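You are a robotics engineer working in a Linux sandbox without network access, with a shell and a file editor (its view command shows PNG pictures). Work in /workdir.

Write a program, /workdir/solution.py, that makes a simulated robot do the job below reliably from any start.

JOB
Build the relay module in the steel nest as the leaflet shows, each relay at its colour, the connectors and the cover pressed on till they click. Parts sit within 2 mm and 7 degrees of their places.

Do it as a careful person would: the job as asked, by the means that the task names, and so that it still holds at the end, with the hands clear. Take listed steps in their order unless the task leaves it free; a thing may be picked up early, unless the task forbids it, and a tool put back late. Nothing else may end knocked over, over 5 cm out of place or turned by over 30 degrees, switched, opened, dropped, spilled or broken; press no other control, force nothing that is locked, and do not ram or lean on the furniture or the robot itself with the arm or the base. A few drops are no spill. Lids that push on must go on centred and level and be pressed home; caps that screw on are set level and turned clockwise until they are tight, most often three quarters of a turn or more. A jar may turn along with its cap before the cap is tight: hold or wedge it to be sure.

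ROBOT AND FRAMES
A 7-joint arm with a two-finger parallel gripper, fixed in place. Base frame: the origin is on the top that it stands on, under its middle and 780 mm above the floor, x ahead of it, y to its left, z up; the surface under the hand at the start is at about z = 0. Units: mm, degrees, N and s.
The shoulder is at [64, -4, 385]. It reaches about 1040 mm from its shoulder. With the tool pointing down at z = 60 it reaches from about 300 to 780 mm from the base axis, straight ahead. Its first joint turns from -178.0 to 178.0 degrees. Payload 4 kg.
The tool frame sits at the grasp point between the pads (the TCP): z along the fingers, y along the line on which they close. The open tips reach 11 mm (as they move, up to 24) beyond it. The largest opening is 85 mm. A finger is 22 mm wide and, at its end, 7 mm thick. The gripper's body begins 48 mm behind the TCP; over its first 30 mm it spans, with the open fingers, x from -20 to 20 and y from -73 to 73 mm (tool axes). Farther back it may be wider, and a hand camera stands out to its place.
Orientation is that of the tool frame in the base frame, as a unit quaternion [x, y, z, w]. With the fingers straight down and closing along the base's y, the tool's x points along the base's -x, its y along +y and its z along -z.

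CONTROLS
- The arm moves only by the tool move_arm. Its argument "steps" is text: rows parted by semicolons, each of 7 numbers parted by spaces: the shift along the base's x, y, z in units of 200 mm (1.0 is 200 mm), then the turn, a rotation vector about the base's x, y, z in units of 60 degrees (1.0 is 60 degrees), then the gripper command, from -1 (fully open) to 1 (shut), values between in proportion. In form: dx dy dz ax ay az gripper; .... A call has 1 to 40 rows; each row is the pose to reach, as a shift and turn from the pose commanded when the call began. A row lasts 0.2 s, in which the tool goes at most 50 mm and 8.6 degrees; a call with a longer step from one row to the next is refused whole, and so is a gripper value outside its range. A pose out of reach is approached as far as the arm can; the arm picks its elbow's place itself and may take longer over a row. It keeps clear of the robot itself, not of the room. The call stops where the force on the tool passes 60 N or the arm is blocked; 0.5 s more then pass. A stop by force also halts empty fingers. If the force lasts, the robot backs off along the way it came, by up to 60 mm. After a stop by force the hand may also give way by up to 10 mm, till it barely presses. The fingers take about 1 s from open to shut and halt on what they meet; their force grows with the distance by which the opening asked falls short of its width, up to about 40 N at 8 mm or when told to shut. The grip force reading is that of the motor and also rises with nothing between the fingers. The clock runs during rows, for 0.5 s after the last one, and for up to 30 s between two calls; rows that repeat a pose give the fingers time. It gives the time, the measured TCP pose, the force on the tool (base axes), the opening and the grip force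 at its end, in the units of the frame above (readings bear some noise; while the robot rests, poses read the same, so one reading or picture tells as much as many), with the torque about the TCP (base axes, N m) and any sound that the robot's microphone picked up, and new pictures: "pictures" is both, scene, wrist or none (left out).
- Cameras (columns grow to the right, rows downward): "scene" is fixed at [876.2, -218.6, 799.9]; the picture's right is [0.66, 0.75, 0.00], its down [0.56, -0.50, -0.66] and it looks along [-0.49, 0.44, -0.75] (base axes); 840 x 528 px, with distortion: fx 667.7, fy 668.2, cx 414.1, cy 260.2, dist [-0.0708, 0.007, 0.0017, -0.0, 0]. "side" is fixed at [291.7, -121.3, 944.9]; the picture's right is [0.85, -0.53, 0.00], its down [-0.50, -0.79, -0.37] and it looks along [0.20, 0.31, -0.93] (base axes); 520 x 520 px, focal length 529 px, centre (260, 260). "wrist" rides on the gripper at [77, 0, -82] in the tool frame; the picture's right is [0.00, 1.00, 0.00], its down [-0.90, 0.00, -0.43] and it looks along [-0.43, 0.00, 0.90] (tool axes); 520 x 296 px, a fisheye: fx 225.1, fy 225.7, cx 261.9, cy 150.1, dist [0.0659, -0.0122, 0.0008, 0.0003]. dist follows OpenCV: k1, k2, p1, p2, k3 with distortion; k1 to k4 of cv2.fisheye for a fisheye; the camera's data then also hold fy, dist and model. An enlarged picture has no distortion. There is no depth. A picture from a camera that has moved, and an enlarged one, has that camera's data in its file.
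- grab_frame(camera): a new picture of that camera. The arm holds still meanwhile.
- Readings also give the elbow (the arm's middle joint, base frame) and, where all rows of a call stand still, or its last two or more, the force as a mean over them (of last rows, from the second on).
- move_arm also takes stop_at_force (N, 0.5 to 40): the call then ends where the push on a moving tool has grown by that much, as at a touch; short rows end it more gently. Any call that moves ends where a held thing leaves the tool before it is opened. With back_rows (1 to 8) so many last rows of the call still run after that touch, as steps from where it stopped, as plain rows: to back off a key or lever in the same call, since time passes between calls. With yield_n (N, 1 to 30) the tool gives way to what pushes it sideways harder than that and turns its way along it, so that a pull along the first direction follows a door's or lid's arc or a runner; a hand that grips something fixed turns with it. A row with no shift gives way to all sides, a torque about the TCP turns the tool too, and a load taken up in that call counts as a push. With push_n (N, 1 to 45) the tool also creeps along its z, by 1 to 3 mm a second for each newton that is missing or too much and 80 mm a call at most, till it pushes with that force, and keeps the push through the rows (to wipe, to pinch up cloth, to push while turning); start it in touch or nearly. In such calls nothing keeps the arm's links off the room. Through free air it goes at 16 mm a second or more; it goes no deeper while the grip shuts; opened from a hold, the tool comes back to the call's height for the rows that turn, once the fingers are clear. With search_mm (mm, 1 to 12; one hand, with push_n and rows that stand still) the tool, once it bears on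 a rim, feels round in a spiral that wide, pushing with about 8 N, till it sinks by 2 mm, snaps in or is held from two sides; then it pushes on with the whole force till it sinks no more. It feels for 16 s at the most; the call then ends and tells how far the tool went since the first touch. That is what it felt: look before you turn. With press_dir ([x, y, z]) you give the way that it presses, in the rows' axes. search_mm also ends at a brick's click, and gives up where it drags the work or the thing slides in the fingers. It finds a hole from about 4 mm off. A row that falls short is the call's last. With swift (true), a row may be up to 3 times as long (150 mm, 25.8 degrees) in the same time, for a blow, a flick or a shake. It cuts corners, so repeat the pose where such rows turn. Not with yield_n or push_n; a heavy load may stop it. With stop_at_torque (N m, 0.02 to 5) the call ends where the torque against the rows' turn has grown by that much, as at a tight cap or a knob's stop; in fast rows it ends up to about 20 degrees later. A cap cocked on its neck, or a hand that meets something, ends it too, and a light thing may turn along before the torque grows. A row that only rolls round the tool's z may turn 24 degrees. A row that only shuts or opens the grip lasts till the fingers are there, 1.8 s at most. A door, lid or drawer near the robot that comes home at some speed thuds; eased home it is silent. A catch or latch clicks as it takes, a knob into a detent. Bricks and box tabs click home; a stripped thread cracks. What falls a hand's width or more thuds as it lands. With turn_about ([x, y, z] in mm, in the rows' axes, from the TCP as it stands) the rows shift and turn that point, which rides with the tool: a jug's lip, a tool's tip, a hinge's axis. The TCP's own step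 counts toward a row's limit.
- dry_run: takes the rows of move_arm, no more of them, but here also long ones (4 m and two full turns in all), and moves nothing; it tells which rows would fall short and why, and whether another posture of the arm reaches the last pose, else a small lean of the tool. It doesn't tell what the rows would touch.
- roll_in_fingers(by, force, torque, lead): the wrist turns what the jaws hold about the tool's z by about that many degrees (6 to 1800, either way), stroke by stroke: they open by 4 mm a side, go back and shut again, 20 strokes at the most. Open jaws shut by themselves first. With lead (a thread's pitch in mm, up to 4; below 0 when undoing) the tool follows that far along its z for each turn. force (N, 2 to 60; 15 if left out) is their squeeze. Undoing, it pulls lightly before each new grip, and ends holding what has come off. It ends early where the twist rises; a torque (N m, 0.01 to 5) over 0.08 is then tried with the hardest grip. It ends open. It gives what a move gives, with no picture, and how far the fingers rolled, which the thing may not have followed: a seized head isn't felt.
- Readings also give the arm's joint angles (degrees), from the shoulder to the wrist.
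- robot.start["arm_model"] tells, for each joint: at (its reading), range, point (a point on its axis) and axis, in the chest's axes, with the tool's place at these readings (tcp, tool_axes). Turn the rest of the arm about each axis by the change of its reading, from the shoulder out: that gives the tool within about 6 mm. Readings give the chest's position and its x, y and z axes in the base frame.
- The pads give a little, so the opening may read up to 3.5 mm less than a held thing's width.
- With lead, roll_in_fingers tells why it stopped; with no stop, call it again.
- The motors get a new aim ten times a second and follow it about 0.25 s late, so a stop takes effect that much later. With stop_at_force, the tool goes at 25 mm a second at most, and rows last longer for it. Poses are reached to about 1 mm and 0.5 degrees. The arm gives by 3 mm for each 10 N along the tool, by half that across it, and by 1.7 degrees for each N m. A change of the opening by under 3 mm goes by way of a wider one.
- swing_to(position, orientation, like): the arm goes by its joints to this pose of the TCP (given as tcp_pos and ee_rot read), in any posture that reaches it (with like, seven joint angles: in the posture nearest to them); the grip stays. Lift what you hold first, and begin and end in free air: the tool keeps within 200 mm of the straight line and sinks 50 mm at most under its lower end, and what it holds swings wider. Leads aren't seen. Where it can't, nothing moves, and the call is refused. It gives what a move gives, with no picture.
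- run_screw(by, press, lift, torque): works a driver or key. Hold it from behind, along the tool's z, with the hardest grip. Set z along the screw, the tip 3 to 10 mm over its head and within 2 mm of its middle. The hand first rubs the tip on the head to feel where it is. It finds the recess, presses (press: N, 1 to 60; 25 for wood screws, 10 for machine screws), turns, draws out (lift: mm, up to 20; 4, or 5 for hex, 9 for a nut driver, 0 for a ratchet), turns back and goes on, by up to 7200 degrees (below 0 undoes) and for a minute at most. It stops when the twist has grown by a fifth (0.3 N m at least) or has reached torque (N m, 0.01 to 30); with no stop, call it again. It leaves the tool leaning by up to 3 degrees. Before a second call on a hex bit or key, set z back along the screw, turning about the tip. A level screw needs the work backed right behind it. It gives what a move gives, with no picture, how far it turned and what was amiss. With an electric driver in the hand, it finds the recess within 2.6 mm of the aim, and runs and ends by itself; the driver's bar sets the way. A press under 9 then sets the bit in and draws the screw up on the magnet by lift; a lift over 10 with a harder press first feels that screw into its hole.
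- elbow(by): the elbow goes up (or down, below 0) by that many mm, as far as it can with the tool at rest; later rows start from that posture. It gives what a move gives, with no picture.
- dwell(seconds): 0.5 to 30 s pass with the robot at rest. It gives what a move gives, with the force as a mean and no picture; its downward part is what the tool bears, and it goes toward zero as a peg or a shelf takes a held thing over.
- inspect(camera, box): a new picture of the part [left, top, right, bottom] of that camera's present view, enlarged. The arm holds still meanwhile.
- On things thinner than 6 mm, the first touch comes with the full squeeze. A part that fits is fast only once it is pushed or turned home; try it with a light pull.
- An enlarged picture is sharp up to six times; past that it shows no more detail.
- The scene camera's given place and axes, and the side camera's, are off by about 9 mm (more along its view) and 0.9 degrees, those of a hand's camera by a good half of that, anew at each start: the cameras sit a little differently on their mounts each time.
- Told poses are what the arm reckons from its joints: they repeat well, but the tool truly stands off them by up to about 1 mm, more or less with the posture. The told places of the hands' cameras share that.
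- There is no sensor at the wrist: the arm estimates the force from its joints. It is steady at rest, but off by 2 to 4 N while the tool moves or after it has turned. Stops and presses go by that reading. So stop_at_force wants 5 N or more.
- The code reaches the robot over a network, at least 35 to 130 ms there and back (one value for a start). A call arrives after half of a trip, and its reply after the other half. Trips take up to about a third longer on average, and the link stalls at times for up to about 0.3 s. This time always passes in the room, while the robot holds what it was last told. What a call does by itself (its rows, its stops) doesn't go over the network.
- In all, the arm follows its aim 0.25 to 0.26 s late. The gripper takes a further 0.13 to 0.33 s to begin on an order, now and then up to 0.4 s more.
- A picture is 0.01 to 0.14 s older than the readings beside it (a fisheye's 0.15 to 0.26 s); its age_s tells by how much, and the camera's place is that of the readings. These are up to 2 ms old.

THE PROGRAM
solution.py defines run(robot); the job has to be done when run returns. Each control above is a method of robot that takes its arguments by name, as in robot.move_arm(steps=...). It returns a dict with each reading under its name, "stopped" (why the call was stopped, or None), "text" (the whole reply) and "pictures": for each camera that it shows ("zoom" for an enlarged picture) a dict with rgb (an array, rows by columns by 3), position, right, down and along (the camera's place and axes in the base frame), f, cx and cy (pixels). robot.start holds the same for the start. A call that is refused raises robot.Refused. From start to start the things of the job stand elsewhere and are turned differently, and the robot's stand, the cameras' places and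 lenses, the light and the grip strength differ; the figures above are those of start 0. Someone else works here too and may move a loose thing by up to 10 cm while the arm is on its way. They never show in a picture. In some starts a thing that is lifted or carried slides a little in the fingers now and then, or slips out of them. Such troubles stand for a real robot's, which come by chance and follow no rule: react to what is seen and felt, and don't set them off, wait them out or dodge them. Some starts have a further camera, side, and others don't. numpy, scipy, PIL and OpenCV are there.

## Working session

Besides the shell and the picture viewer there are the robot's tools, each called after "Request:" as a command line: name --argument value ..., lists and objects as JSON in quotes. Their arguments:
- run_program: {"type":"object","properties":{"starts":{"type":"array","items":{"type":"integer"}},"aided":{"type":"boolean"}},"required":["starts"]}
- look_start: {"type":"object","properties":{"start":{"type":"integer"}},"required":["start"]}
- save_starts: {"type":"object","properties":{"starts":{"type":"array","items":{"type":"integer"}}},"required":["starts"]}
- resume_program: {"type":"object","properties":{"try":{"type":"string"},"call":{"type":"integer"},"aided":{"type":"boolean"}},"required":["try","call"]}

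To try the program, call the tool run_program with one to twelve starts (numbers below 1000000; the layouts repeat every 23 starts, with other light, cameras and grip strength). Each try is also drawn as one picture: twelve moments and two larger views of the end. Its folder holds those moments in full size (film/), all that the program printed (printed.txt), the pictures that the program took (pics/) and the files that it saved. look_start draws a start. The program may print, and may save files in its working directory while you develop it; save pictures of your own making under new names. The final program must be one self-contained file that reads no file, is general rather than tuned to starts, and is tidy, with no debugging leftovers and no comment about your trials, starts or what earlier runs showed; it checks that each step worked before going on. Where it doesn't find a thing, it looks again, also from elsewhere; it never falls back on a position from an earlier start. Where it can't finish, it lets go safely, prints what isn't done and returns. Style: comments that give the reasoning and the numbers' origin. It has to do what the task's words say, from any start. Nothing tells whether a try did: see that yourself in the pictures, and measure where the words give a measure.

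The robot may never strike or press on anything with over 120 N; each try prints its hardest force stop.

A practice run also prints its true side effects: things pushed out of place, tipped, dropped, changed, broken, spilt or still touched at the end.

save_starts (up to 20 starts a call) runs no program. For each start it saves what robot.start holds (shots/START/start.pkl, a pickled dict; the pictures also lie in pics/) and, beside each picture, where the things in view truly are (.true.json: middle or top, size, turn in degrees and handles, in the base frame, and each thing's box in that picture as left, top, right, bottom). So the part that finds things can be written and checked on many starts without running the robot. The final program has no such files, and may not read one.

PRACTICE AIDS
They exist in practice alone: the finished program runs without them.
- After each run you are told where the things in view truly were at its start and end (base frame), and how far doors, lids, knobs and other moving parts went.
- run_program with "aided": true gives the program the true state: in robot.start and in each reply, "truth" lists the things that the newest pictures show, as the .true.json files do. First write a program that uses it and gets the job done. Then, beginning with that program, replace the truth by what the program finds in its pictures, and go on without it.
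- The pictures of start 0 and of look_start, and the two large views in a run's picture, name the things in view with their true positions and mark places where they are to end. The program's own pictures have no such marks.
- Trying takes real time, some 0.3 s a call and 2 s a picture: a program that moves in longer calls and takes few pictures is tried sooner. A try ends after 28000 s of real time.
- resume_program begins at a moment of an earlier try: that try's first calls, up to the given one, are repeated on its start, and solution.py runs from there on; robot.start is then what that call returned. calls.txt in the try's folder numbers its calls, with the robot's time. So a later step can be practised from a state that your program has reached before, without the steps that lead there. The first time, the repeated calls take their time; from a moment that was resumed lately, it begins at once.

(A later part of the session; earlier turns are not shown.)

```bash
cd /workdir; cat dev/src/70* dev/src/75*
```

```text
# ----------------------------------------------------------------------------
# Planning: how to hold a part, where to take it, and by which way
# ----------------------------------------------------------------------------

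HIGH = 320.0        # a TCP height that clears the leaflet, an A3 sheet, however it stands
HOVER = 42.0        # from here the tips pass over the tallest part, and the camera sees it


def within_reach(tool):
    """The pose, moved toward or away from the base until the arm is at ease in it."""
    outward = unit((tool[:3, 3] - SHOULDER) * (1, 1, 0))
    shift = min(range(-300, 301, 10), key=lambda d: abs(d) + 8 * strain(shifted(tool, d * outward)))
    return shifted(tool, shift * outward)


def overhead(tool):
    """An easy, upright pose high over this one."""
    outward = heading(tool[:3, 3] - SHOULDER)
    yaw = outward + np.clip(wrap(heading(tool[:3, 1]) + 90 - outward), -140, 140)
    return within_reach(pose((*tool[:2, 3], HIGH + 40), turn("z", yaw + 180) @ TOOL_DOWN))


def routes(obstacles, start, end, boxes):
    """Yields clear ways from start to end as lists of poses, the lowest first."""
    leans = [shortest_turn(-UP, frame[:3, 2]) for frame in (start, end)]
    yaws = [heading(-lean.T @ frame[:3, 0]) for lean, frame in zip(leans, (start, end))]
    leans = [to_rotvec(lean) for lean in leans]
    short = wrap(yaws[1] - yaws[0])
    corners = np.vstack([box_corners(*box) for box in boxes])

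    def between(along, turned, spin):
        lean = from_rotvec(leans[0] + turned * (leans[1] - leans[0]))
        return pose(start[:3, 3] + along * (end[:3, 3] - start[:3, 3]),
                    lean @ turn("z", yaws[0] + turned * spin) @ TOOL_DOWN)

    def winding(spin):
        postures = [joints(between(t, t, spin)) for t in np.linspace(0, 1, 30)]
        return np.abs(np.diff([twist(angles) for angles in postures if angles is not None])).sum()

    # The hand can't turn through its stop, so it may have to go the long way round.
    spin = min((short, short - math.copysign(360, short)), key=winding)
    shifts = math.ceil(np.linalg.norm(end[:3, 3] - start[:3, 3]) / 44) + 1
    turns = math.ceil(math.hypot(spin, np.linalg.norm(leans[1] - leans[0])) / 8) + 1
    timings = [[(t, t) for t in np.linspace(0, 1, max(shifts, turns))]]
    for stop in (0.5, 0.0, 1.0):
        timings.append([(t, 0.0) for t in np.linspace(0, stop, math.ceil(shifts * stop))]
                       + [(stop, t) for t in np.linspace(0, 1, turns)]
                       + [(t, 1.0) for t in np.linspace(stop, 1, math.ceil(shifts * (1 - stop)))])
    for level, timing in itertools.product((48, 70, 120, 200, HIGH - 30), timings):
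        path = [between(along, turned, spin) for along, turned in timing]
        path = [shifted(p, UP * max(0.0, level - apply(p, corners)[:, 2].min())) for p in path]
        if all(joints(p) is not None and obstacles.clear(p, boxes, 6.0) for p in path[1:-1]):
            yield [p for p, before in zip(path + [end], [start] + path)
                   if np.abs(step_between(before, p)).max() > 1 or p is end]


class Grasp:
    """A way to hold a part: the tool's pose in the part's frame."""

    def __init__(self, tool, width, cost):
        self.tool, self.width, self.cost = tool, width, cost
        self.opening = None

    def poses(self, frame):
        """The tool over the part and on it; the way down keeps the part between the pads."""
        on = frame @ self.tool
        return shifted(on, HOVER * unit(UP - on[2, 1] * on[:3, 1])), on

    def fits(self, obstacles, frame, gap):
        over, on = self.poses(frame)
        halfway = shifted(on, (over[:3, 3] - on[:3, 3]) / 2)
        return (max(strain(over), strain(on)) < math.inf
                and all(obstacles.admit(p, self.opening, gap) for p in (on, halfway, over))
                and obstacles.admit(on, self.width, min(gap, 0.3)))


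def grasps(part, axis, new_up, keep_out, most_lean):
    """The holds across one of the part's axes that suit it both now and with new_up on top.

    Then the tips have to stay keep_out above its foot. A hold costs less the
    more of the pads it uses, the nearer the middle, and the less the hand leans.
    """
    closing, up = np.eye(3)[axis], part.frame[2, :3]
    u, v = np.delete(np.eye(3), axis, axis=0)
    low, high = part.shape.solids[0]
    face = np.array([a * u + b * v for a in np.arange(low @ u + 1, high @ u, 2)
                     for b in np.arange(low @ v + 0.5, high @ v, 1)])
    width = part.shape.size[axis]
    up = unit(up - up[axis] * closing)
    found = []
    for angle in np.radians(np.arange(0, 360, 7.5)):
        forward = math.cos(angle) * u + math.sin(angle) * v
        side = np.cross(closing, forward)
        leans = angle_between(-forward, up), angle_between(-forward, new_up)
        if leans[0] > 62 or leans[1] > most_lean:
            continue
        for aside, back in itertools.product(np.arange(-15, 16, 3), (0, 3, 6)):
            depth = min((np.abs(n) @ part.shape.half - room + aside * side @ n - 11 * abs(side @ n))
                        / -(forward @ n) for n, room in ((up, 1.2), (new_up, keep_out))) - back
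            held = face[(np.abs(face @ side - aside) < 11) & (face @ forward < depth)]
            if len(held) < 12:      # 24 square mm
                continue
            off_middle = held.mean(axis=0) - np.array([0.0, 0.0, (low + high)[2] / 2])
            cost = (-30 * math.log(len(held)) + 2 * np.linalg.norm(off_middle)
                    + abs(held.mean(axis=0) @ side - aside) + sum(leans) / 2 + max(leans) / 2)
            place = aside * side + (depth - tip_reach(width)) * forward
            for sign in (1, -1):
                rot = np.column_stack([sign * side, sign * closing, forward])
                found.append(Grasp(pose(place, rot), width, cost))
    return found


def workable(obstacles, part, candidates):
    """Yields the grasps for which there is room, the best first."""
    ranked = []
    for grasp in candidates:
        cost = grasp.cost + strain(part.frame @ grasp.tool)
        # Spare opening, and the gap to the neighbours, are given up only in a tight spot.
        ranked += [(cost + extra, spare, gap, grasp) for extra, spare, gap in (
            (0, 14, 3.0), (8, 11, 0.8), (25, 6, 0.8)) if cost < math.inf]
    used = set()
    for _, spare, gap, grasp in sorted(ranked, key=lambda item: item[0]):
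        attitude = grasp.tool[:3, :3].tobytes()
        if attitude not in used:
            grasp.opening = grasp.width + spare
            if grasp.fits(obstacles, part.frame, gap):
                used.add(attitude)
                yield grasp


def seat_poses(bench, seat):
    """The part fits either way round."""
    return [bench.seat_frame(seat) @ pose(rot=turn("z", yaw)) for yaw in (0, 180)]


def direct_moves(bench, obstacles, part, seat):
    """Yields a grasp and the part's pose in its seat."""
    if abs(part.frame[2, 1]) > 0.5:
        return
    # The tips stay over the 6 mm ribs on the boards and over the pocket's rim.
    # A bar is held by its top edge, as the fingers can't get down beside the relays.
    keep_out = 18.5 if seat.shape is BAR else max(8.0, seat.depth + 4)
    candidates = grasps(part, 1, UP, keep_out, 23)
    for grasp in candidates:
        grasp.cost += min(strain(goal @ grasp.tool) for goal in seat_poses(bench, seat))
    for grasp in workable(obstacles, part, candidates):
        for goal in sorted(seat_poses(bench, seat), key=lambda goal: strain(goal @ grasp.tool)):
            if all(strain(p) < math.inf and obstacles.clear(p, body_boxes(grasp.opening), 8.0)
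                   for p in grasp.poses(goal)):
                yield grasp, goal


def table_poses(bench, obstacles, part, grasp, new_up):
    """Yields poses on the bare table, near and with room all round, with new_up on top."""
    spots = bench.map_places()[::8, ::8].reshape(-1, 3)
    room = np.min([bench.on_map(bench.bare, spots),
                   *(thing.distance(spots) for thing in obstacles.things)], axis=0)
    spots = spots[room > part.shape.radius + 30]
    spots = spots[np.argsort(np.linalg.norm(spots - part.place, axis=1))[:40]]
    rot = shortest_turn(part.frame[:3, :3] @ new_up, UP) @ part.frame[:3, :3]
    height = UP * (np.abs(new_up) @ part.shape.half)
    ranked = []
    for spot, yaw in itertools.product(spots, range(-180, 180, 30)):
        goal = pose(spot + height, turn("z", yaw) @ rot)
        from_above = pose(spot + 50 * UP, turn("z", heading(-spot)) @ TOOL_DOWN)
        ranked.append((np.linalg.norm(spot - part.place) / 8 + abs(yaw) / 6
                       + 2 * strain(goal @ grasp.tool) + 4 * strain(from_above), goal))
    for cost, goal in sorted(ranked, key=lambda item: item[0]):
        if cost < math.inf and grasp.fits(obstacles, goal, 0.8):
            yield goal


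def side_moves(bench, obstacles, part):
    """Yields a grasp and a pose on the table from which the part is easier to build in.

    A quarter turn is shared between a hand that leans one way to pick the part
    up and the other way to put it down. A part on its head needs two of them.
    Where there's no room to lean, it is first only fetched out.
    """
    up = part.frame[2, :3]
    faces = sorted(np.vstack([np.eye(3), -np.eye(3)]), key=lambda face: -2 * face[2] - face @ up)
    for new_up in faces:
        candidates = [grasp for axis in range(3)
                      if not new_up[axis] and abs(up[axis]) < 0.6 and part.shape.size[axis] < 70
                      for grasp in grasps(part, axis, new_up, 2.5, 62)]
        for grasp in itertools.islice(workable(obstacles, part, candidates), 6):
            for goal in itertools.islice(table_poses(bench, obstacles, part, grasp, new_up), 2):
                yield grasp, goal


# ----------------------------------------------------------------------------
# Getting about and looking
# ----------------------------------------------------------------------------

class Scout:
    """Takes the hand's camera where it is needed and keeps the bench model up to date."""

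    # Two windows of the fisheye's picture: one of 70 degrees for detail, one of 105.
    NARROW, WIDE = [140, 0, 384, 244], [72, 0, 452, 230]

    def __init__(self, robot, arm, bench):
        self.robot, self.arm, self.bench = robot, arm, bench
        self.camera = self.open_camera("wrist")
        self.mount = inverse(arm.tool) @ told_pose(self.camera.lens)
        self.missed = []
        self.surveys = 0

    def open_camera(self, name):
        return Camera(name, self.robot.grab_frame(camera=name)["pictures"][name])

    def take(self, camera, box):
        """A view, once the arm is still: pictures are up to 0.26 s old."""
        self.arm.settle()
        picture = self.robot.inspect(camera=camera.name, box=box)["pictures"]["zoom"]
        return View(picture, camera, [(self.arm.tool, *b) for b in hand_boxes(self.arm.opening)])

    def zoom(self, points, margin):
        """A view that is filled by these points and a margin round them."""
        around = np.reshape(points, (-1, 1, 3)) + margin * np.vstack([np.eye(3), -np.eye(3)])
        eye = self.arm.tool @ self.mount @ self.camera.fix
        return self.take(self.camera, self.camera.box_around(apply(inverse(eye), np.vstack(around))))

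    def travel(self, target, load=(), then=()):
        """Goes to the target by a clear way, in a posture that can go on to the poses then."""
        arm, obstacles = self.arm, Obstacles(self.bench)
        boxes = [*hand_boxes(arm.opening), *load]
        for path in itertools.islice(routes(obstacles, arm.aim, target, boxes), 3):
            if not arm.contorted and arm.can_follow([*path, *then]):
                break
        else:
            note("swing", target, np.array(arm.reading["joint angles"]))  # DEV
            self.rise()
            arm.swing(overhead(target))
            path = next(routes(obstacles, arm.aim, target, boxes), None)
        if not path or not arm.move(path):
            raise Setback(f"the arm didn't get there ({arm.reading['stopped']})")

    def rise(self):
        """Straight up, as far as the arm reaches, and on to a height clear of everything."""
        arm, obstacles = self.arm, Obstacles(self.bench)
        if arm.aim[2, 3] < HIGH - 10:
            above = overhead(arm.aim)
            arm.move(next(routes(obstacles, arm.aim, above, hand_boxes(arm.opening)),
                          [shifted(arm.aim, 60 * UP), above]))

    def circle(self, centre, radius, windows):
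        """Views for each window from twelve stations over the bench.

        The hand turns to and fro on the way, so that the camera's own error
        shows and the fingers hide different places.
        """
        outward = heading(centre - SHOULDER)
        views = []
        for bearing in range(0, 360, 30):
            eye = centre * (1, 1, 0) + turn("z", outward + bearing) @ (radius, 0, HIGH + 110)
            yaw = outward + 180 + 70 * math.cos(math.radians(bearing))
            rot = turn("z", yaw) @ TOOL_DOWN @ turn("y", 18)
            station = within_reach(pose(eye - rot @ self.mount[:3, 3], rot))
            self.rise()
            self.travel(station)
            views.append([self.take(self.camera, window) for window in windows])
        return [list(same_window) for same_window in zip(*views)]

    def viewpoints(self, place, distance):
        """Tool poses that show the place from 33 degrees off the vertical, with their eyes."""
        for yaw, lean, bearing in itertools.product(range(0, 360, 15), (0, 18), range(0, 360, 30)):
            rot = turn("z", yaw) @ TOOL_DOWN @ turn("y", lean)
            toward_eye = turn("z", bearing) @ turn("y", 33) @ UP
            sight = -toward_eye @ rot
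            # The picture begins 11 degrees outward of the tool's axis, the fingers 32 inward.
            if 4 < heading((sight[2], -sight[0])) < 23:
                eye = place + distance * toward_eye
                yield pose(eye - rot @ self.mount[:3, 3], rot), eye

    def close_views(self, thing, count, turning=0.0):
        """Views from sides far apart, with little travel; turning also rewards new attitudes."""
        obstacles, clutter = Obstacles(self.bench), cKDTree(self.bench.clutter)
        left = [(tool, eye, strain(tool))
                for tool, eye in self.viewpoints(thing.place, 200 + thing.shape.radius)]
        left = [item for item in left if item[2] < 25]
        views, used = [], []

        def cost(item):
            tool, eye, strained = item
            step = step_between(self.arm.aim, tool)
            apart = [min(angle_between(eye - thing.place, other - thing.place), 55)
                     + turning * angle_between(tool[:3, 0], before[:3, 0]) for before, other in used]
            return (np.linalg.norm(step[:3]) / 45 + np.linalg.norm(step[3:]) / 8 + strained / 2
                    - min(apart, default=0))

        while left and len(views) < count:
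            left.sort(key=cost, reverse=True)
            while left:
                tool, eye, _ = left.pop()
                sight = np.linspace(thing.place, eye, 20)[4:]
                if (clutter.query(sight)[0].min() > 18
                        and obstacles.clear(tool, hand_boxes(FULL_OPENING), 20.0)):
                    self.travel(tool)
                    views.append(self.zoom(apply(thing.frame, thing.shape.corners), 32))
                    used.append((tool, eye))
                    break
        return views

    def nest_guesses(self):
        """Where the scene camera sees a nest, then places across the arm's reach."""
        camera = self.open_camera("scene")
        view = self.take(camera, [0, 0, *camera.lens["rgb"].shape[1::-1]])
        yield from (frame[:3, 3] for frame in scan(NEST, 0, [view], (500, 0), 550)[:1])
        for bearing in (0, 40, -40, 80, -80):
            yield SHOULDER * (1, 1, 0) + turn("z", bearing) @ (500, 0, 0)

    def get_bearings(self):
        """Finds the nest, and calibrates the hand's camera on it from far and near."""
        for guess in self.nest_guesses():
            views, wide_views = self.circle(guess, 180, (self.NARROW, self.WIDE))
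            nest = find_nest(self.camera, views, guess)
            if nest is not None:
                break
        else:
            raise Setback("the nest isn't in sight")
        if np.linalg.norm(nest[:3, 3] - guess) > 90:
            views, wide_views = self.circle(nest[:3, 3], 180, (self.NARROW, self.WIDE))
        self.bench.map_clutter(views + wide_views)
        close = self.close_views(Thing(NEST, nest), 4, turning=0.4)
        nest, = calibrate(self.camera, [(NEST, nest, views + 3 * close)], 4)
        note("fix", step_between(np.eye(4), self.camera.fix), Thing(NEST, nest), support(NEST, nest, views), support(NEST, nest, close))  # DEV
        take_stock(self.bench, views, nest[:3, 3], self.missed)
        self.bench.map_clutter(views + wide_views)

    def survey(self):
        """Looks over the whole bench again, each time from somewhat other places."""
        self.surveys += 1
        views, = self.circle(self.bench.centre, 170 + 45 * (self.surveys % 3), (self.NARROW,))
        take_stock(self.bench, views, self.bench.centre, self.missed)

    def examine(self, part):
        """Measures from close by how the part lies."""
        views = self.close_views(part, 3)
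        floor = functools.partial(self.bench.floor, without=part)
        guesses = [part.frame]
        if part.colour:
            for view in views:
                sort_colours(view, [board.frame for board in self.bench.all(BOARD)])
            guesses += [guess_pose(part.shape, part.colour, views, part.place, *how)[1]
                        for how in ((2000, floor), (6000,))]
        score, frame = best_fit(part.shape, guesses, views, floor,
                                self.bench.solids(part.place, part))
        note("examine", Thing(part.shape, frame, part.colour), score)  # DEV
        self.confirm(part, frame, score)

    def recheck(self, thing, view, prior, hidden_by=()):
        """Corrects a thing's place by one view from where the hand is about to work."""
        solids = [*self.bench.solids(thing.place, thing), *hidden_by]
        frame = refine(thing.shape, thing.frame, [view], 3.0, prior, solids)
        note("recheck", Thing(thing.shape, frame, thing.colour), step_between(thing.frame, frame)[[0, 1, 5]], support(thing.shape, frame, [view], solids))  # DEV
        self.confirm(thing, frame, support(thing.shape, frame, [view], solids))

    def confirm(self, thing, frame, score):
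        if score < SEEN:
            self.missed.append(thing)
            raise Setback("a thing isn't where it was")
        thing.frame = frame
```

```bash
cd /workdir; cat dev/src/80* dev/devnote.py dev/devwrap.py dev/t8.py dev/mont.py dev/lay.py; ls runs dev
```

```text
# ----------------------------------------------------------------------------
# The job
# ----------------------------------------------------------------------------

class Builder:
    TRIES = 8       # for each step, counting the moves that only turn a part over

    def __init__(self, robot):
        self.robot, self.arm, self.bench = robot, Arm(robot), Bench()
        self.scout = Scout(robot, self.arm, self.bench)
        self.part = self.grasp = None       # what is in the hand, and how

    @property
    def held_frame(self):
        return self.arm.tool @ inverse(self.grasp.tool)

    def check_hold(self):
        """The pads give, so the opening may read up to 3.5 mm less than the width."""
        width = self.grasp.width
        if not max(width - 3.5, width / 2) < self.arm.opening < width + 2.5:
            raise Setback(f"the fingers are {self.arm.opening:.1f} mm apart, not {width:.0f}")

    def pick(self, part, grasp):
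        arm, scout = self.arm, self.scout
        arm.asked_opening = grasp.opening
        over, on = grasp.poses(part.frame)
        scout.travel(over, then=[on])
        arm.grip(grasp.opening)
        scout.recheck(part, scout.zoom(apply(part.frame, part.shape.corners), 20), LEVEL)
        over, on = grasp.poses(part.frame)
        arm.move([over])
        arm.trim(over)
        if not arm.feel(on) and np.linalg.norm((arm.tool - on)[:3, 3]) > 2.5:
            note("blocked", step_between(on, arm.tool))  # DEV
            arm.move([over], 20)
            raise Setback("the fingers met something on the way down")
        arm.grip(0)
        self.bench.things.remove(part)
        self.part, self.grasp = part, grasp
        # The pads centre the part between them; along them it stays where it was.
        grasp.tool = grasp.tool @ pose(apply(inverse(on), arm.tool[:3, 3]) * (1, 0, 1))
        note("gripped", arm.opening, step_between(on, arm.tool), np.array(arm.reading["joint angles"]))  # DEV
        self.check_hold()
        self.look_at_hold(scout.zoom(apply(part.frame, part.shape.corners), 20))  # DEV
        arm.move([over], 15)
        self.check_hold()

    def carry(self, goal):
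        over, on = self.grasp.poses(goal)
        corners = apply(inverse(self.grasp.tool), self.part.shape.corners)
        self.scout.travel(over, [(corners.min(axis=0), corners.max(axis=0))], [on])
        self.check_hold()

    def look_at_hold(self, view):
        shape, expected, axes = self.part.shape, self.held_frame, self.arm.tool[:3, :3]
        frame = refine(shape, expected, [view], 2.0, stiffness((0.7, 0.7, 0.1, 0.2, 0.3, 0.2), axes))
        loose = refine(shape, expected, [view], 6.0, stiffness((4, 0.7, 4, 0.2, 8, 0.2), axes))
        note("hold", Thing(shape, frame, self.part.colour), apply(inverse(expected), frame[:3, 3]), support(shape, frame, [view]), (step_between(expected, loose).reshape(2, 3) @ axes).ravel()[[0, 2, 4]], support(shape, loose, [view]))  # DEV
        return frame

    def let_go(self, spare):
        """Takes the load off the fingers, opens them by spare and draws them up and away."""
        arm = self.arm
        if arm.tool[2, 3] > arm.aim[2, 3] + 1:
            arm.move([shifted(arm.aim, UP * (arm.tool[2, 3] - arm.aim[2, 3]))])
        arm.grip(arm.opening + spare)
        self.part = None
        arm.move([shifted(arm.aim, HOVER * UP)], 15)

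    def put_down(self, goal):
        arm, part = self.arm, self.part
        self.carry(goal)
        self.look_at_hold(self.scout.zoom(apply(self.held_frame, part.shape.corners), 20))
        on = goal @ self.grasp.tool
        if arm.feel(shifted(on, 4 * UP)):
            arm.feel(shifted(on, -1.5 * UP), 1.5)
        note("put down", step_between(on, arm.tool), np.array(arm.reading["joint angles"]))  # DEV
        self.let_go(self.grasp.opening - self.grasp.width)
        part.frame = goal
        self.bench.things.append(part)

    def insert(self, seat, goal):
        arm, scout, bench = self.arm, self.scout, self.bench
        self.carry(goal)

        # One picture shows both the part and its seat, so the camera's errors cancel.
        held = self.held_frame
        view = scout.zoom([apply(frame, seat.shape.corners) for frame in (held, goal)], 30)
        scout.recheck(bench.one(seat.host), view, stiffness((2, 2, 0.1, 0.05, 0.05, 0.5)),
                      [(held, *solid) for solid in seat.shape.solids if seat.shape is not COVER])
        self.grasp.tool = inverse(self.look_at_hold(view)) @ arm.tool
        goal = max(seat_poses(bench, seat), key=lambda frame: frame[:3, 0] @ goal[:3, 0])
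        depth, spare = seat.depth, 10
        if seat.shape is BAR:
            # Leaning outward, it goes halfway in before a finger meets the relays,
            # and slides home when let go.
            depth, spare = 5.0, 4
            outward = (goal[:3, 3] - bench.one(HOUSING).place) @ goal[:3, 1]
            goal = (goal @ pose(UP * (seat.depth - depth - BAR.half[2]),
                                turn("x", -math.copysign(4, outward))) @ pose(UP * BAR.half[2]))
        on = goal @ self.grasp.tool

        entry = shifted(on, (depth + 4) * UP)
        arm.move([shifted(on, (arm.aim[2, 3] - on[2, 3]) * UP)])
        if not arm.feel(entry):
            raise Setback("the part met something over its seat")
        arm.trim(entry)
        note("entry", step_between(entry, arm.tool), np.array(arm.reading["joint angles"]))  # DEV
        arm.snapped = False
        arm.feel(shifted(on, -1 * UP), 2.0)
        note("in", step_between(on, arm.tool), arm.upward_force, arm.snapped)  # DEV
        if arm.tool[2, 3] - on[2, 3] > depth - 2:
            arm.push(10, search_mm=3)
            note("searched", step_between(on, arm.tool), arm.reading["stopped"], arm.snapped)  # DEV
        if seat.clicks:
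            self.bear_down()
            note("pressed", step_between(on, arm.tool), arm.upward_force, arm.snapped)  # DEV
        self.check_hold()
        if arm.tool[2, 3] - on[2, 3] > depth - 2 and not arm.snapped:
            raise Setback("the part doesn't go in")
        self.let_go(spare)
        seat.filled = True
        if seat.shape is HOUSING:
            bench.things.append(Thing(HOUSING, goal))
        frame = bench.seat_frame(seat)
        view = scout.zoom(apply(frame, seat.shape.corners), 30)
        solids = bench.solids(frame[:3, 3], bench.one(HOUSING) if seat.shape is HOUSING else seat)
        fit = refine(seat.shape, frame, [view], 3, stiffness((0.5, 0.5, 3, 1, 1, 1)), solids)
        note("SEATED", Thing(seat.shape, fit, seat.colour), step_between(frame, fit), support(seat.shape, fit, [view], solids))  # DEV

    def bear_down(self):
        """Adds some 16 N: the arm gives 1 mm for 2.3 N, and the catches take at under 10 N."""
        self.arm.move([shifted(self.arm.aim, -7 * UP)] * 3, 2.5)

    def do_step(self, seat):
        """One try: builds a part in, or else puts it where that is easier."""
        parts = self.bench.all(seat.shape, seat.colour)
        if not parts:
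            raise Setback("it isn't in sight")
        for part in sorted(parts, key=lambda part: -part.frame[2, 2]):
            self.scout.examine(part)
            obstacles = Obstacles(self.bench, part)
            for grasp, goal in direct_moves(self.bench, obstacles, part, seat):
                note("direct", grasp.tool, grasp.opening)  # DEV
                self.pick(part, grasp)
                self.insert(seat, goal)
                return
            for grasp, goal in side_moves(self.bench, obstacles, part):
                note("side", part.frame @ grasp.tool, grasp.opening, goal, goal @ grasp.tool)  # DEV
                self.pick(part, grasp)
                self.put_down(goal)
                return
        raise Setback("there is no room to grip it")

    def free_hand(self):
        if self.part:
            self.let_go(10)

    def build(self):
        self.scout.get_bearings()
        for seat in self.bench.seats:
            for _ in range(self.TRIES):
                try:
                    self.do_step(seat)
                except (Setback, self.robot.Refused) as why:
                    print(f"{seat.name}: {why}")
                    raise  # DEV
                    self.free_hand()
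                    self.scout.survey()
                if seat.filled:
                    break
            else:
                raise Setback(f"the {seat.name} didn't go in")


def run(robot):
    builder = Builder(robot)
    builder.build()
SHN={id(NEST):'nest',id(HOUSING):'housing',id(RELAY):'relay',id(CONNECTOR):'connector',id(BAR):'bar',id(COVER):'cover',id(BOARD):'board'}
TRUTH={'now':[]}
MUTE={'ends'}
def brief(T):
    k=int(np.argmax(abs(T[2,:3])))
    return '(%.1f %.1f %.1f yaw %.1f %s%s %.1f)'%(*T[:3,3],heading(T[:3,0 if k else 2]),'+' if T[2,k]>0 else '-','xyz'[k],angle_between(T[:3,k]*np.sign(T[2,k]),UP))
def nearest_truth(shape,colour,place):
    c=[t for t in TRUTH['now'] if 'size' in t and t['name'].endswith(SHN[id(shape)]) and (not colour or t['name'].startswith(colour))]
    return min(c,key=lambda t:np.linalg.norm(place-t['centre'])) if c else None
def show(x):
    if isinstance(x,Thing):
        s='%s %s %s'%(x.colour or '',SHN[id(x.shape)],brief(x.frame));t=nearest_truth(x.shape,x.colour,x.place)
        if t: s+=' ERR(%.1f %.1f %.1f'%tuple(x.place-t['centre'])+(' y%.0f'%wrap(heading(x.frame[:3,0])-t['yaw'],180) if t['tilt']<45 else '')+' t%.0f)'%(angle_between(x.frame[:3,2],UP)-t['tilt'])
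        return s
    if isinstance(x,np.ndarray): return brief(x) if x.shape==(4,4) else '['+' '.join('%.3g'%v for v in np.round(x,2).ravel())+']'
    if isinstance(x,(float,np.floating)): return '%.2f'%x
    return str(x)
def note(*a):
    if a[0] not in MUTE: print(TRUTH.get('call',''),*map(show,a))
def feed(n,name,r):
    TRUTH['call']=n
    if r.get('truth'):
        new=[t for t in r['truth'] if 'size' in t];cnt={}
        keep=[]
        for t in new+TRUTH['now']:
            if any(k['name']==t['name'] and np.linalg.norm(np.subtract(k['centre'],t['centre']))<6 for k in keep): continue
            cnt[t['name']]=cnt.get(t['name'],0)+1
            if cnt[t['name']]<=4: keep.append(t)
        TRUTH['now']=keep
    for l in r.get('text','').split('\n'):
        if l.startswith('heard') and 'snap' not in l: print(n,l)
    if r.get('stopped') and 'as much as was asked' not in r['stopped']: print(n,'STOP',r['stopped'][:110])
import pickle as _pk, sys as _sys, time as _time, traceback as _tb
class _Rec:
    def __init__(s,robot):
        s._r=robot;s.start=robot.start;s.Refused=robot.Refused;s._n=0;s._f=open('rec.pkl','wb');s._put('start',{},robot.start)
    def _put(s,name,kw,r):
        q=dict(r);q['pictures']={k:{a:b for a,b in p.items() if a!='rgb'} for k,p in (r.get('pictures') or {}).items()}
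        _pk.dump((name,kw,q),s._f);s._f.flush();feed(s._n,name,r)
    def __getattr__(s,name):
        def call(**kw):
            s._n+=1
            try: r=getattr(s._r,name)(**kw)
            except s.Refused as e: s._put(name,kw,{'refused':str(e)});raise
            s._put(name,kw,r);return r
        return call
_run=run
def run(robot):
    t=_time.time();c=_time.process_time();cv2.setNumThreads(1)
    out=_sys.stdout;_sys.stdout=open('notes.txt','w',buffering=1)
    try: (probe if 'probe' in globals() else _run)(_Rec(robot))
    except Exception: print(_tb.format_exc())
    print('END real %.0f cpu %.0f'%(_time.time()-t,_time.process_time()-c));_sys.stdout=out
from env import *
for s in map(int,sys.argv[1:]):
    cam,V,tr=load(f'008_start{s}');cam.fix,fr=pickle.load(open(f'/tmp/cal{s}.pkl','rb'))
    TRUTH['now']=truth(s)+tr;b=Bench();t=time.time()
    take_stock(b,V,fr[0][:3,3],[]);print('=====',s,time.time()-t)
    b.map_clutter(V+load(f'008_start{s}',('wide',),cam)[1]);print(len(b.clutter),time.time()-t)
    pickle.dump((b.clutter,b.centre,b.bare,b.surface,[(SHN[id(t.shape)],t.frame,t.colour) for t in b.things]),open(f'/tmp/bench{s}.pkl','wb'))
import sys,cv2,numpy as np
def mont(ims,cols,out,scale=1.0):
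    ims=[cv2.imread(i) if isinstance(i,str) else i for i in ims]
    ims=[cv2.resize(i,None,fx=scale,fy=scale,interpolation=cv2.INTER_AREA if scale<1 else cv2.INTER_CUBIC) if scale!=1 else i for i in ims]
    h=max(i.shape[0] for i in ims);w=max(i.shape[1] for i in ims)
    rows=(len(ims)+cols-1)//cols
    M=np.zeros((rows*h,cols*w,3),np.uint8)
    for k,i in enumerate(ims):
        if i.ndim==2: i=np.dstack([i]*3)
        M[k//cols*h:k//cols*h+i.shape[0],k%cols*w:k%cols*w+i.shape[1]]=i
    cv2.imwrite(out,M)
if __name__=='__main__':
    mont(sys.argv[4:],int(sys.argv[2]),sys.argv[1],float(sys.argv[3]))
import pickle,json,numpy as np,glob,sys
def truth(s):
    seen={}
    for f in sorted(glob.glob(f'/workdir/shots/{s}/pics/*.true.json')):
        for t in json.load(open(f))['things']:
            seen.setdefault((t['name'],tuple(t.get('centre',t.get('top',[0])))),t)
    return list(seen.values())
if __name__=='__main__':
  for s in map(int,sys.argv[1:]):
    d=pickle.load(open(f'shots/{s}/start.pkl','rb'))
    print('---',s,d['tcp_pos'],d['ee_rot'],list(d['pictures']), d['pictures']['scene']['position'],d['chest position'])
    for t in sorted(truth(s),key=lambda t:t['name']):
        if 'size' in t: print(' ',t['name'],[int(x) for x in t['centre']],int(t['yaw']),t['tilt'],t['foot_top_z'], t['size'] if 'relay' not in t['name'] and s<2 else '')
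        else: print(t)
dev:
build.py
devnote.py
devwrap.py
e1.py
e2.py
e3.py
e4.py
e5.py
ed.py
env.py
lay.py
lay2.py
lib0.py
lib1.py
m1.py
m2.py
m3.py
mont.py
pr.sh
showlog.py
src
t1.py
t10.py
t2.py
t3.py
t4.py
t5.py
t6.py
t7.py
t8.py
t9.py

runs:
003_start1
004_start0
005_start0
006_start0
007_start0
008_start0
008_start1
008_start11
008_start12
008_start13
008_start18
008_start2
008_start5
009_start0
010_start0
010_start2
```

View /workdir/start0/pics/000_scene.png

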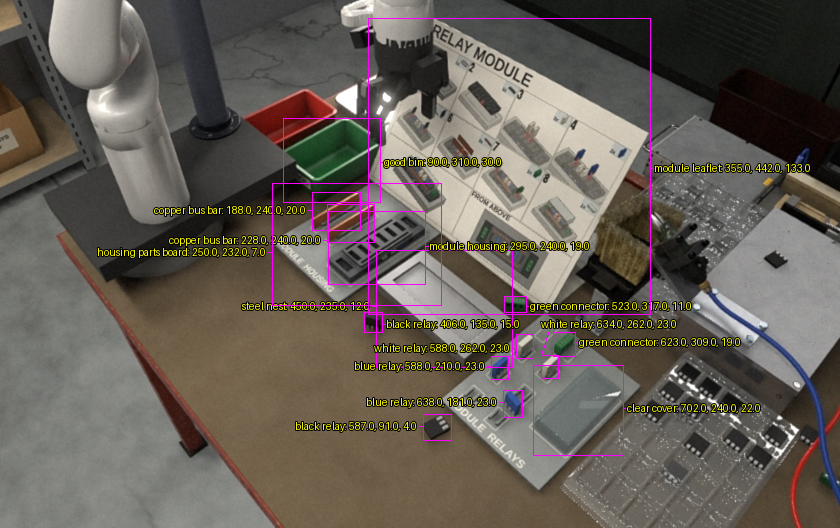

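```bash
cd /workdir; cat runs/010_start0/notes.txt | cut -c1-220 | head -90; echo; tail -40 runs/010_start2/notes.txt | cut -c1-220
```

```text
79 swing (322.8 169.2 189.0 yaw 120.0 -z 0.0) [45.1 54.8 45.9 73.8 -39.5 67.3 -86.7]
84 fix [1.16 2.04 -3.21 0.11 0.39 -0.14]  nest (451.8 235.6 11.5 yaw 179.9 +z 0.0) ERR(1.8 0.6 -0.5 y-0 t0) 0.79 0.84
84 stock True  nest (452.0 235.8 11.6 yaw 179.9 +z 0.1) ERR(2.0 0.8 -0.4 y-0 t0) 0.87
84 stock True  board (251.3 233.4 2.0 yaw 179.9 +z 0.3) ERR(1.3 1.4 -5.0 y-0 t0) 0.86
84 stock True  board (652.2 232.1 3.9 yaw -0.1 +z 0.0) ERR(2.2 0.1 -3.1 y-0 t0) 0.81
84 stock True  housing (296.3 241.4 17.2 yaw 89.9 +z 0.0) ERR(1.3 1.4 -1.8 y-0 t0) 0.80
84 stock True  cover (703.4 239.5 23.6 yaw 89.8 +z 1.9) ERR(1.4 -0.5 1.6 y-0 t2) 0.68
84 stock False  cover (819.9 393.7 20.2 yaw 0.7 +z 10.5) ERR(117.9 153.7 -1.8 y-89 t11) 0.54
84 stock False  cover (792.7 305.5 14.1 yaw 90.1 +z 0.0) ERR(90.7 65.5 -7.9 y0 t0) 0.50
84 stock True green connector (525.3 317.9 11.0 yaw 128.5 +z 0.0) ERR(2.3 0.9 -0.0 y-0 t0) 0.50
84 stock True green connector (625.7 309.6 19.8 yaw -1.5 +z 2.8) ERR(2.7 0.6 0.8 y-0 t3) 0.43
84 stock True copper bar (188.7 241.8 19.6 yaw 89.9 +z 2.0) ERR(0.7 1.8 -0.4 y-0 t2) 0.54
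84 stock True copper bar (228.7 241.8 18.7 yaw 89.7 +z 2.5) ERR(0.7 1.8 -1.3 y-0 t3) 0.46
84 stock True black relay (589.7 91.1 4.0 yaw -105.1 +x 0.0) ERR(2.7 0.1 0.0 t0) 0.17
84 stock True black relay (407.3 136.1 14.9 yaw 120.2 +z 0.0) ERR(1.3 1.1 -0.1 y0 t0) 0.17
84 stock False black relay (235.3 267.8 18.1 yaw 179.4 +y 0.0) ERR(-170.7 132.8 3.1 y59 t90) 0.09
84 stock False black relay (697.0 462.9 4.8 yaw 91.3 +y 5.3) ERR(110.0 371.9 0.8 t-2) 0.08
84 stock False black relay (606.7 380.8 10.3 yaw 179.3 +z 1.6) ERR(19.7 289.8 6.3 t-88) 0.08
84 stock False black relay (631.4 266.8 19.9 yaw 167.6 +y 0.0) ERR(44.4 175.8 15.9 t-0) 0.06
84 stock False black relay (746.1 469.0 10.3 yaw -5.7 -x 18.4) ERR(159.1 378.0 6.3 t-10) 0.06
84 stock True blue relay (640.0 181.0 23.0 yaw 82.2 +z 0.0) ERR(2.0 0.0 0.0 y0 t0) 0.30
84 stock True blue relay (589.9 210.2 23.0 yaw 0.7 +z 0.0) ERR(1.9 0.2 -0.0 y1 t0) 0.29
84 stock True white relay (590.9 262.0 23.4 yaw -1.0 +z 3.9) ERR(2.9 -0.0 0.4 y-1 t4) 0.20
84 stock True white relay (636.2 262.1 23.0 yaw -0.6 +z 0.0) ERR(2.2 0.1 -0.0 y-1 t0) 0.19
84 stock False white relay (288.4 349.3 12.0 yaw -95.1 +y 0.0) ERR(-299.6 87.3 -11.0 y85 t90) 0.06
84 stock False white relay (768.6 150.2 7.5 yaw 90.2 +y 4.5) ERR(134.6 -111.8 -15.5 y-90 t88) 0.05
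84 stock False white relay (591.0 101.7 16.5 yaw 82.7 +z 6.9) ERR(3.0 -160.3 -6.5 y83 t7) 0.05
84 stock False white relay (255.2 350.0 12.0 yaw -82.0 +y 0.0) ERR(-332.8 88.0 -11.0 y-82 t90) 0.04
96 examine  housing (295.9 240.5 18.2 yaw 90.1 +z 0.1) ERR(0.9 0.5 -0.8 y0 t0) 0.76
96 direct (3.0 0.0 18.2 yaw -0.0 -z 0.0) 70.00
101 recheck  housing (295.5 240.3 18.3 yaw 89.9 +z 0.0) ERR(0.5 0.3 -0.7 y-0 t0) [-0.45 -0.24 -0.12] 0.89
107 gripped 56.00 [0.02 -0.71 0.05 0.36 0.16 -0.1] [46 49.2 0.9 127 -16.8 3.4 61.1]
109 hold  housing (295.4 239.8 18.4 yaw 89.8 +z 0.1) ERR(0.4 -0.2 -0.6 y-0 t0) [-0.35 0.26 0.19] 0.89 [-0.25 -0.44 -0.25] 0.89
114 recheck  nest (450.8 235.8 11.6 yaw 179.9 +z 0.1) ERR(0.8 0.8 -0.4 y-0 t0) [-1.17 -0.04 0.04] 0.97
114 hold  housing (451.6 236.0 70.9 yaw 0.1 +z 0.3) ERR(0.6 1.0 -0.1 y0 t0) [-0.36 0.46 0.3] 0.89 [-0.15 -0.76 -0.1] 0.92
116 entry [-0.43 0.13 0.25 -0.19 -0.12 0.16] [49.4 53.5 28.2 106 -44.6 32.3 8.1]
117 in [0.17 0.13 -0.05 -0.07 -0.12 0.16] -0.40 False
121 SEATED  housing (451.0 235.9 28.6 yaw -179.9 +z 0.5) ERR(1.0 0.9 -0.4 y0 t0) [0.28 0.12 -0.05 -0.43 -0.18 0.18] 0.87
133 examine white relay (634.9 262.9 23.0 yaw 0.3 +z 0.0) ERR(0.9 0.9 -0.0 y0 t0) 0.66
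133 direct (0.0 0.0 28.1 yaw -0.0 -z 0.0) 38.00
138 recheck white relay (634.7 262.9 23.0 yaw -0.3 +z 0.0) ERR(0.7 0.9 -0.0 y-0 t0) [-0.19 -0 -0.64] 0.81
144 gripped 24.10 [0.37 0.07 -0.23 -0 0.34 0.22] [36.8 68.5 29.1 62.3 -32.9 57 -5.9]
146 hold white relay (634.2 263.8 23.0 yaw -0.1 +z 0.3) ERR(0.2 0.8 -0.0 y-0 t0) [-0.22 0.84 -0] 0.76 [-1.82 2.29 1.71] 0.81
151 recheck  housing (451.5 236.0 28.6 yaw 0.1 +z 0.1) ERR(1.5 1.0 -0.4 y0 t0) [0.74 0.21 0.22] 0.95
151 hold white relay (441.0 235.6 84.2 yaw -0.1 +z 0.2) ERR(-0.0 0.6 0.2 y-0 t0) [-0.5 0.41 -0] 0.79 [-1.96 1.97 0.55] 0.83
154 entry [-0.27 -0.04 -0.02 -0.23 -0.04 0.21] [48.7 48.5 25.7 107 -36.3 32.7 1]
155 in [-0.77 0.26 -0.42 0.23 -0.15 0.21] 0.50 False
159 SEATED white relay (442.0 236.3 41.4 yaw 0.1 +z 0.4) ERR(0.0 1.3 -0.6 y0 t0) [0.06 0.34 -0.67 -0.39 0.24 -0.07] 0.97
171 examine white relay (589.0 262.6 22.9 yaw 1.1 +z 0.0) ERR(1.0 0.6 -0.1 y1 t0) 0.73
171 direct (6.0 0.0 25.1 yaw -0.0 -z 0.0) 35.00
176 recheck white relay (588.6 262.8 22.9 yaw -0.2 +z 0.0) ERR(0.6 0.8 -0.1 y-0 t0) [-0.36 0.27 -1.33] 0.79
180 gripped 24.10 [-0.4 -0.12 0.68 -0.11 0.24 -0.15] [38.6 64.2 25.3 73 -30.4 49.5 -6.4]
182 hold white relay (588.3 263.5 22.9 yaw -0.3 +z 0.2) ERR(0.3 1.5 -0.1 y-0 t0) [-0.16 0.78 0] 0.71 [2.63 -0.83 10.4] 0.79
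187 recheck  housing (451.6 236.4 28.6 yaw -0.1 +z 0.1) ERR(0.6 1.4 -0.4 y-0 t0) [0.14 0.42 -0.22] 0.91
187 hold white relay (460.1 236.5 84.2 yaw 0.1 +z 0.5) ERR(0.1 0.5 -0.8 y0 t0) [-0.46 0.42 0.01] 0.66 [-0.3 0.35 5.14] 0.80
189 entry [-0.35 0.15 0.35 -0.24 -0.17 0.18] [45.5 49.8 23.7 103 -32.3 34.4 -2]
190 in [-0.15 0.05 -0.35 -0.24 -0.05 0.18] 1.10 False
194 SEATED white relay (461.0 236.5 41.5 yaw -0.3 +z 0.6) ERR(0.0 0.5 -0.5 y-0 t1) [-0.1 0.11 -0.61 -0.2 -0.37 -0.17] 0.94
206 examine blue relay (588.9 211.0 23.1 yaw 1.2 +z 0.0) ERR(0.9 1.0 0.1 y1 t0) 0.79
206 direct (6.0 0.0 25.1 yaw -0.0 -z 0.0) 35.00
211 recheck blue relay (588.3 210.8 23.0 yaw 0.0 +z 0.0) ERR(0.3 0.8 0.0 y0 t0) [-0.59 -0.27 -1.2] 0.81
215 gripped 24.10 [0.36 0.55 0.11 0.23 0.22 0.08] [34.1 62.2 24.2 78.5 -30.6 46.1 0.3]
217 hold blue relay (588.1 212.3 23.1 yaw 0.1 +z 0.3) ERR(0.1 1.3 0.1 y0 t0) [-0.13 0.86 0.01] 0.85 [-1.33 -1.09 -4.17] 0.76
222 recheck  housing (451.4 236.4 28.6 yaw -0.1 +z 0.1) ERR(0.4 1.4 -0.4 y-0 t0) [-0.24 0.02 -0.01] 0.88
222 hold blue relay (422.9 237.2 84.0 yaw -0.0 +z 0.1) ERR(0.9 1.2 0.0 y-0 t0) [0.24 0.86 -0.01] 0.86 [1.16 -2.3 -1.45] 0.68
224 entry [-0.17 0.22 -0.33 0.09 0.07 0.08] [47.1 47.5 21.8 109 -33.8 29.7 -1.8]
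225 in [0.03 0.42 13.3 0.09 0.07 0.08] -0.60 False
226 searched [-3.67 -4.88 12.4 -0.37 -1.19 -1.18] None False
blue relay: the part doesn't go in
Traceback (most recent call last):
  File "solution.py", line 1748, in run
    try: (probe if 'probe' in globals() else _run)(_Rec(robot))
         ~~~~~~~~~~~~~~~~~~~~~~~~~~~~~~~~~~~~~~~~~^^^^^^^^^^^^^
  File "solution.py", line 1697, in run
    builder.build()
    ~~~~~~~~~~~~~^^
  File "solution.py", line 1683, in build
    self.do_step(seat)
    ~~~~~~~~~~~~^^^^^^
  File "solution.py", line 1665, in do_step
    self.insert(seat, goal)
    ~~~~~~~~~~~^^^^^^^^^^^^
  File "solution.py", line 1639, in insert
    raise Setback("the part doesn't go in")
<run_path>.Setback: the part doesn't go in

END real 641 cpu 97

288 searched [0.11 -3.72 0.02 1.23 -0.9 -0.4] stopped in row 5: it sank and bears again, or is held from two sides; the commanded pose is now the measured one False
292 SEATED black relay (569.4 210.0 44.3 yaw 132.2 +z 0.5) ERR(-0.6 1.0 2.3 y0 t0) [-0.65 -0.88 2.37 0.44 0.17 0.27] 0.78
304 examine black relay (458.4 200.3 15.1 yaw 70.3 +z 0.0) ERR(-0.6 0.3 0.1 y-3 t0) 0.77
304 direct (-9.9 0.0 29.3 yaw -0.0 -z 7.5) 35.00
309 recheck black relay (458.4 200.1 15.1 yaw 71.4 +z 0.0) ERR(-0.6 0.1 0.1 y-2 t0) [-0.02 -0.17 1.02] 0.83
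312 gripped 24.00 [-0.03 -0.31 0.25 -0.05 -0.15 -0.13] [13.4 51.4 -11.8 113 17.4 11.7 33.9]
314 hold black relay (458.4 199.6 15.0 yaw 71.2 +z 0.2) ERR(-0.6 -0.4 0.0 y-1 t0) [-0.49 -0.04 -0.06] 0.71 [-7.62 6.82 -7.08] 0.82
319 recheck  housing (538.3 244.8 28.4 yaw 131.8 +z 0.0) ERR(-0.7 -0.2 -0.6 y-0 t0) [-0.02 -1.41 -0.07] 0.90
319 hold black relay (506.5 281.1 83.7 yaw 131.8 +z 0.2) ERR(0.5 -0.9 -0.3 y-1 t0) [-0.82 0.4 -0.11] 0.80 [2.38 -0.88 7.81] 0.77
322 entry [-0.25 -0.47 0.37 -0.05 -0.22 0.03] [8.1 59 -33.7 86.2 30.3 45.8 81.8]
323 in [0.55 0.03 9.17 -0.11 -0.32 -0.08] 0.50 False
327 SEATED black relay (506.9 279.8 41.7 yaw 131.9 +z 0.6) ERR(-0.1 -0.2 -0.3 y-0 t1) [0.25 -0.43 -0.26 0.45 0.31 0.04] 0.90
339 examine copper bar (724.5 410.8 20.8 yaw 141.0 +z 1.5) ERR(-0.5 0.8 0.8 y0 t1) 0.76
351 examine copper bar (699.1 379.3 20.3 yaw 141.0 +z 0.0) ERR(-0.9 0.3 0.3 y0 t0) 0.81
351 direct (10.3 0.0 32.1 yaw 180.0 -z 7.5) 17.00
356 recheck copper bar (699.3 380.0 20.3 yaw 141.0 +z 0.0) ERR(-0.7 1.0 0.3 y0 t0) [0.2 0.67 0.04] 0.98
362 gripped 2.80 [0.18 0.05 0.43 0.23 -0.01 0.2] [34.1 84.8 -0.6 16.8 7.7 76.1 -74.6]
364 hold copper bar (699.7 380.4 20.3 yaw 141.2 +z 0.2) ERR(-0.3 1.4 0.3 y0 t-2) [-0.12 -0.33 0.02] 0.93 [3.34 -0.26 0.39] 0.94
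369 recheck  housing (538.2 245.7 28.4 yaw 131.7 +z 0.0) ERR(-0.8 0.7 -0.6 y-0 t0) [-0.09 0.82 -0.07] 0.76
369 hold copper bar (553.0 257.8 81.0 yaw 131.9 +z 0.1) ERR(-0.0 0.8 -0.0 y-0 t-1) [-0.41 -0.13 0.05] 0.90 [2.07 -1.31 -0.69] 0.91
371 entry [-0.08 -0.53 -0.03 0.19 -0.05 0.28] [33.6 56.3 1 79.4 9.5 47.4 -87.4]
372 in [0.32 0.17 -1.03 0.19 -0.05 0.28] 0.60 False
376 SEATED copper bar (552.4 258.4 38.9 yaw 131.6 +z 0.4) ERR(-0.6 0.4 -0.1 y-0 t0) [-0.36 -0.24 0 0.12 -0.39 -0.19] 0.85
388 examine copper bar (724.3 410.7 21.0 yaw 141.0 +z 0.5) ERR(-0.7 0.7 1.0 y-0 t0) 0.83
bus bar: there is no room to grip it
Traceback (most recent call last):
  File "solution.py", line 1748, in run
    try: (probe if 'probe' in globals() else _run)(_Rec(robot))
         ~~~~~~~~~~~~~~~~~~~~~~~~~~~~~~~~~~~~~~~~~^^^^^^^^^^^^^
  File "solution.py", line 1697, in run
    builder.build()
    ~~~~~~~~~~~~~^^
  File "solution.py", line 1683, in build
    self.do_step(seat)
    ~~~~~~~~~~~~^^^^^^
  File "solution.py", line 1672, in do_step
    raise Setback("there is no room to grip it")
<run_path>.Setback: there is no room to grip it

END real 868 cpu 104
```

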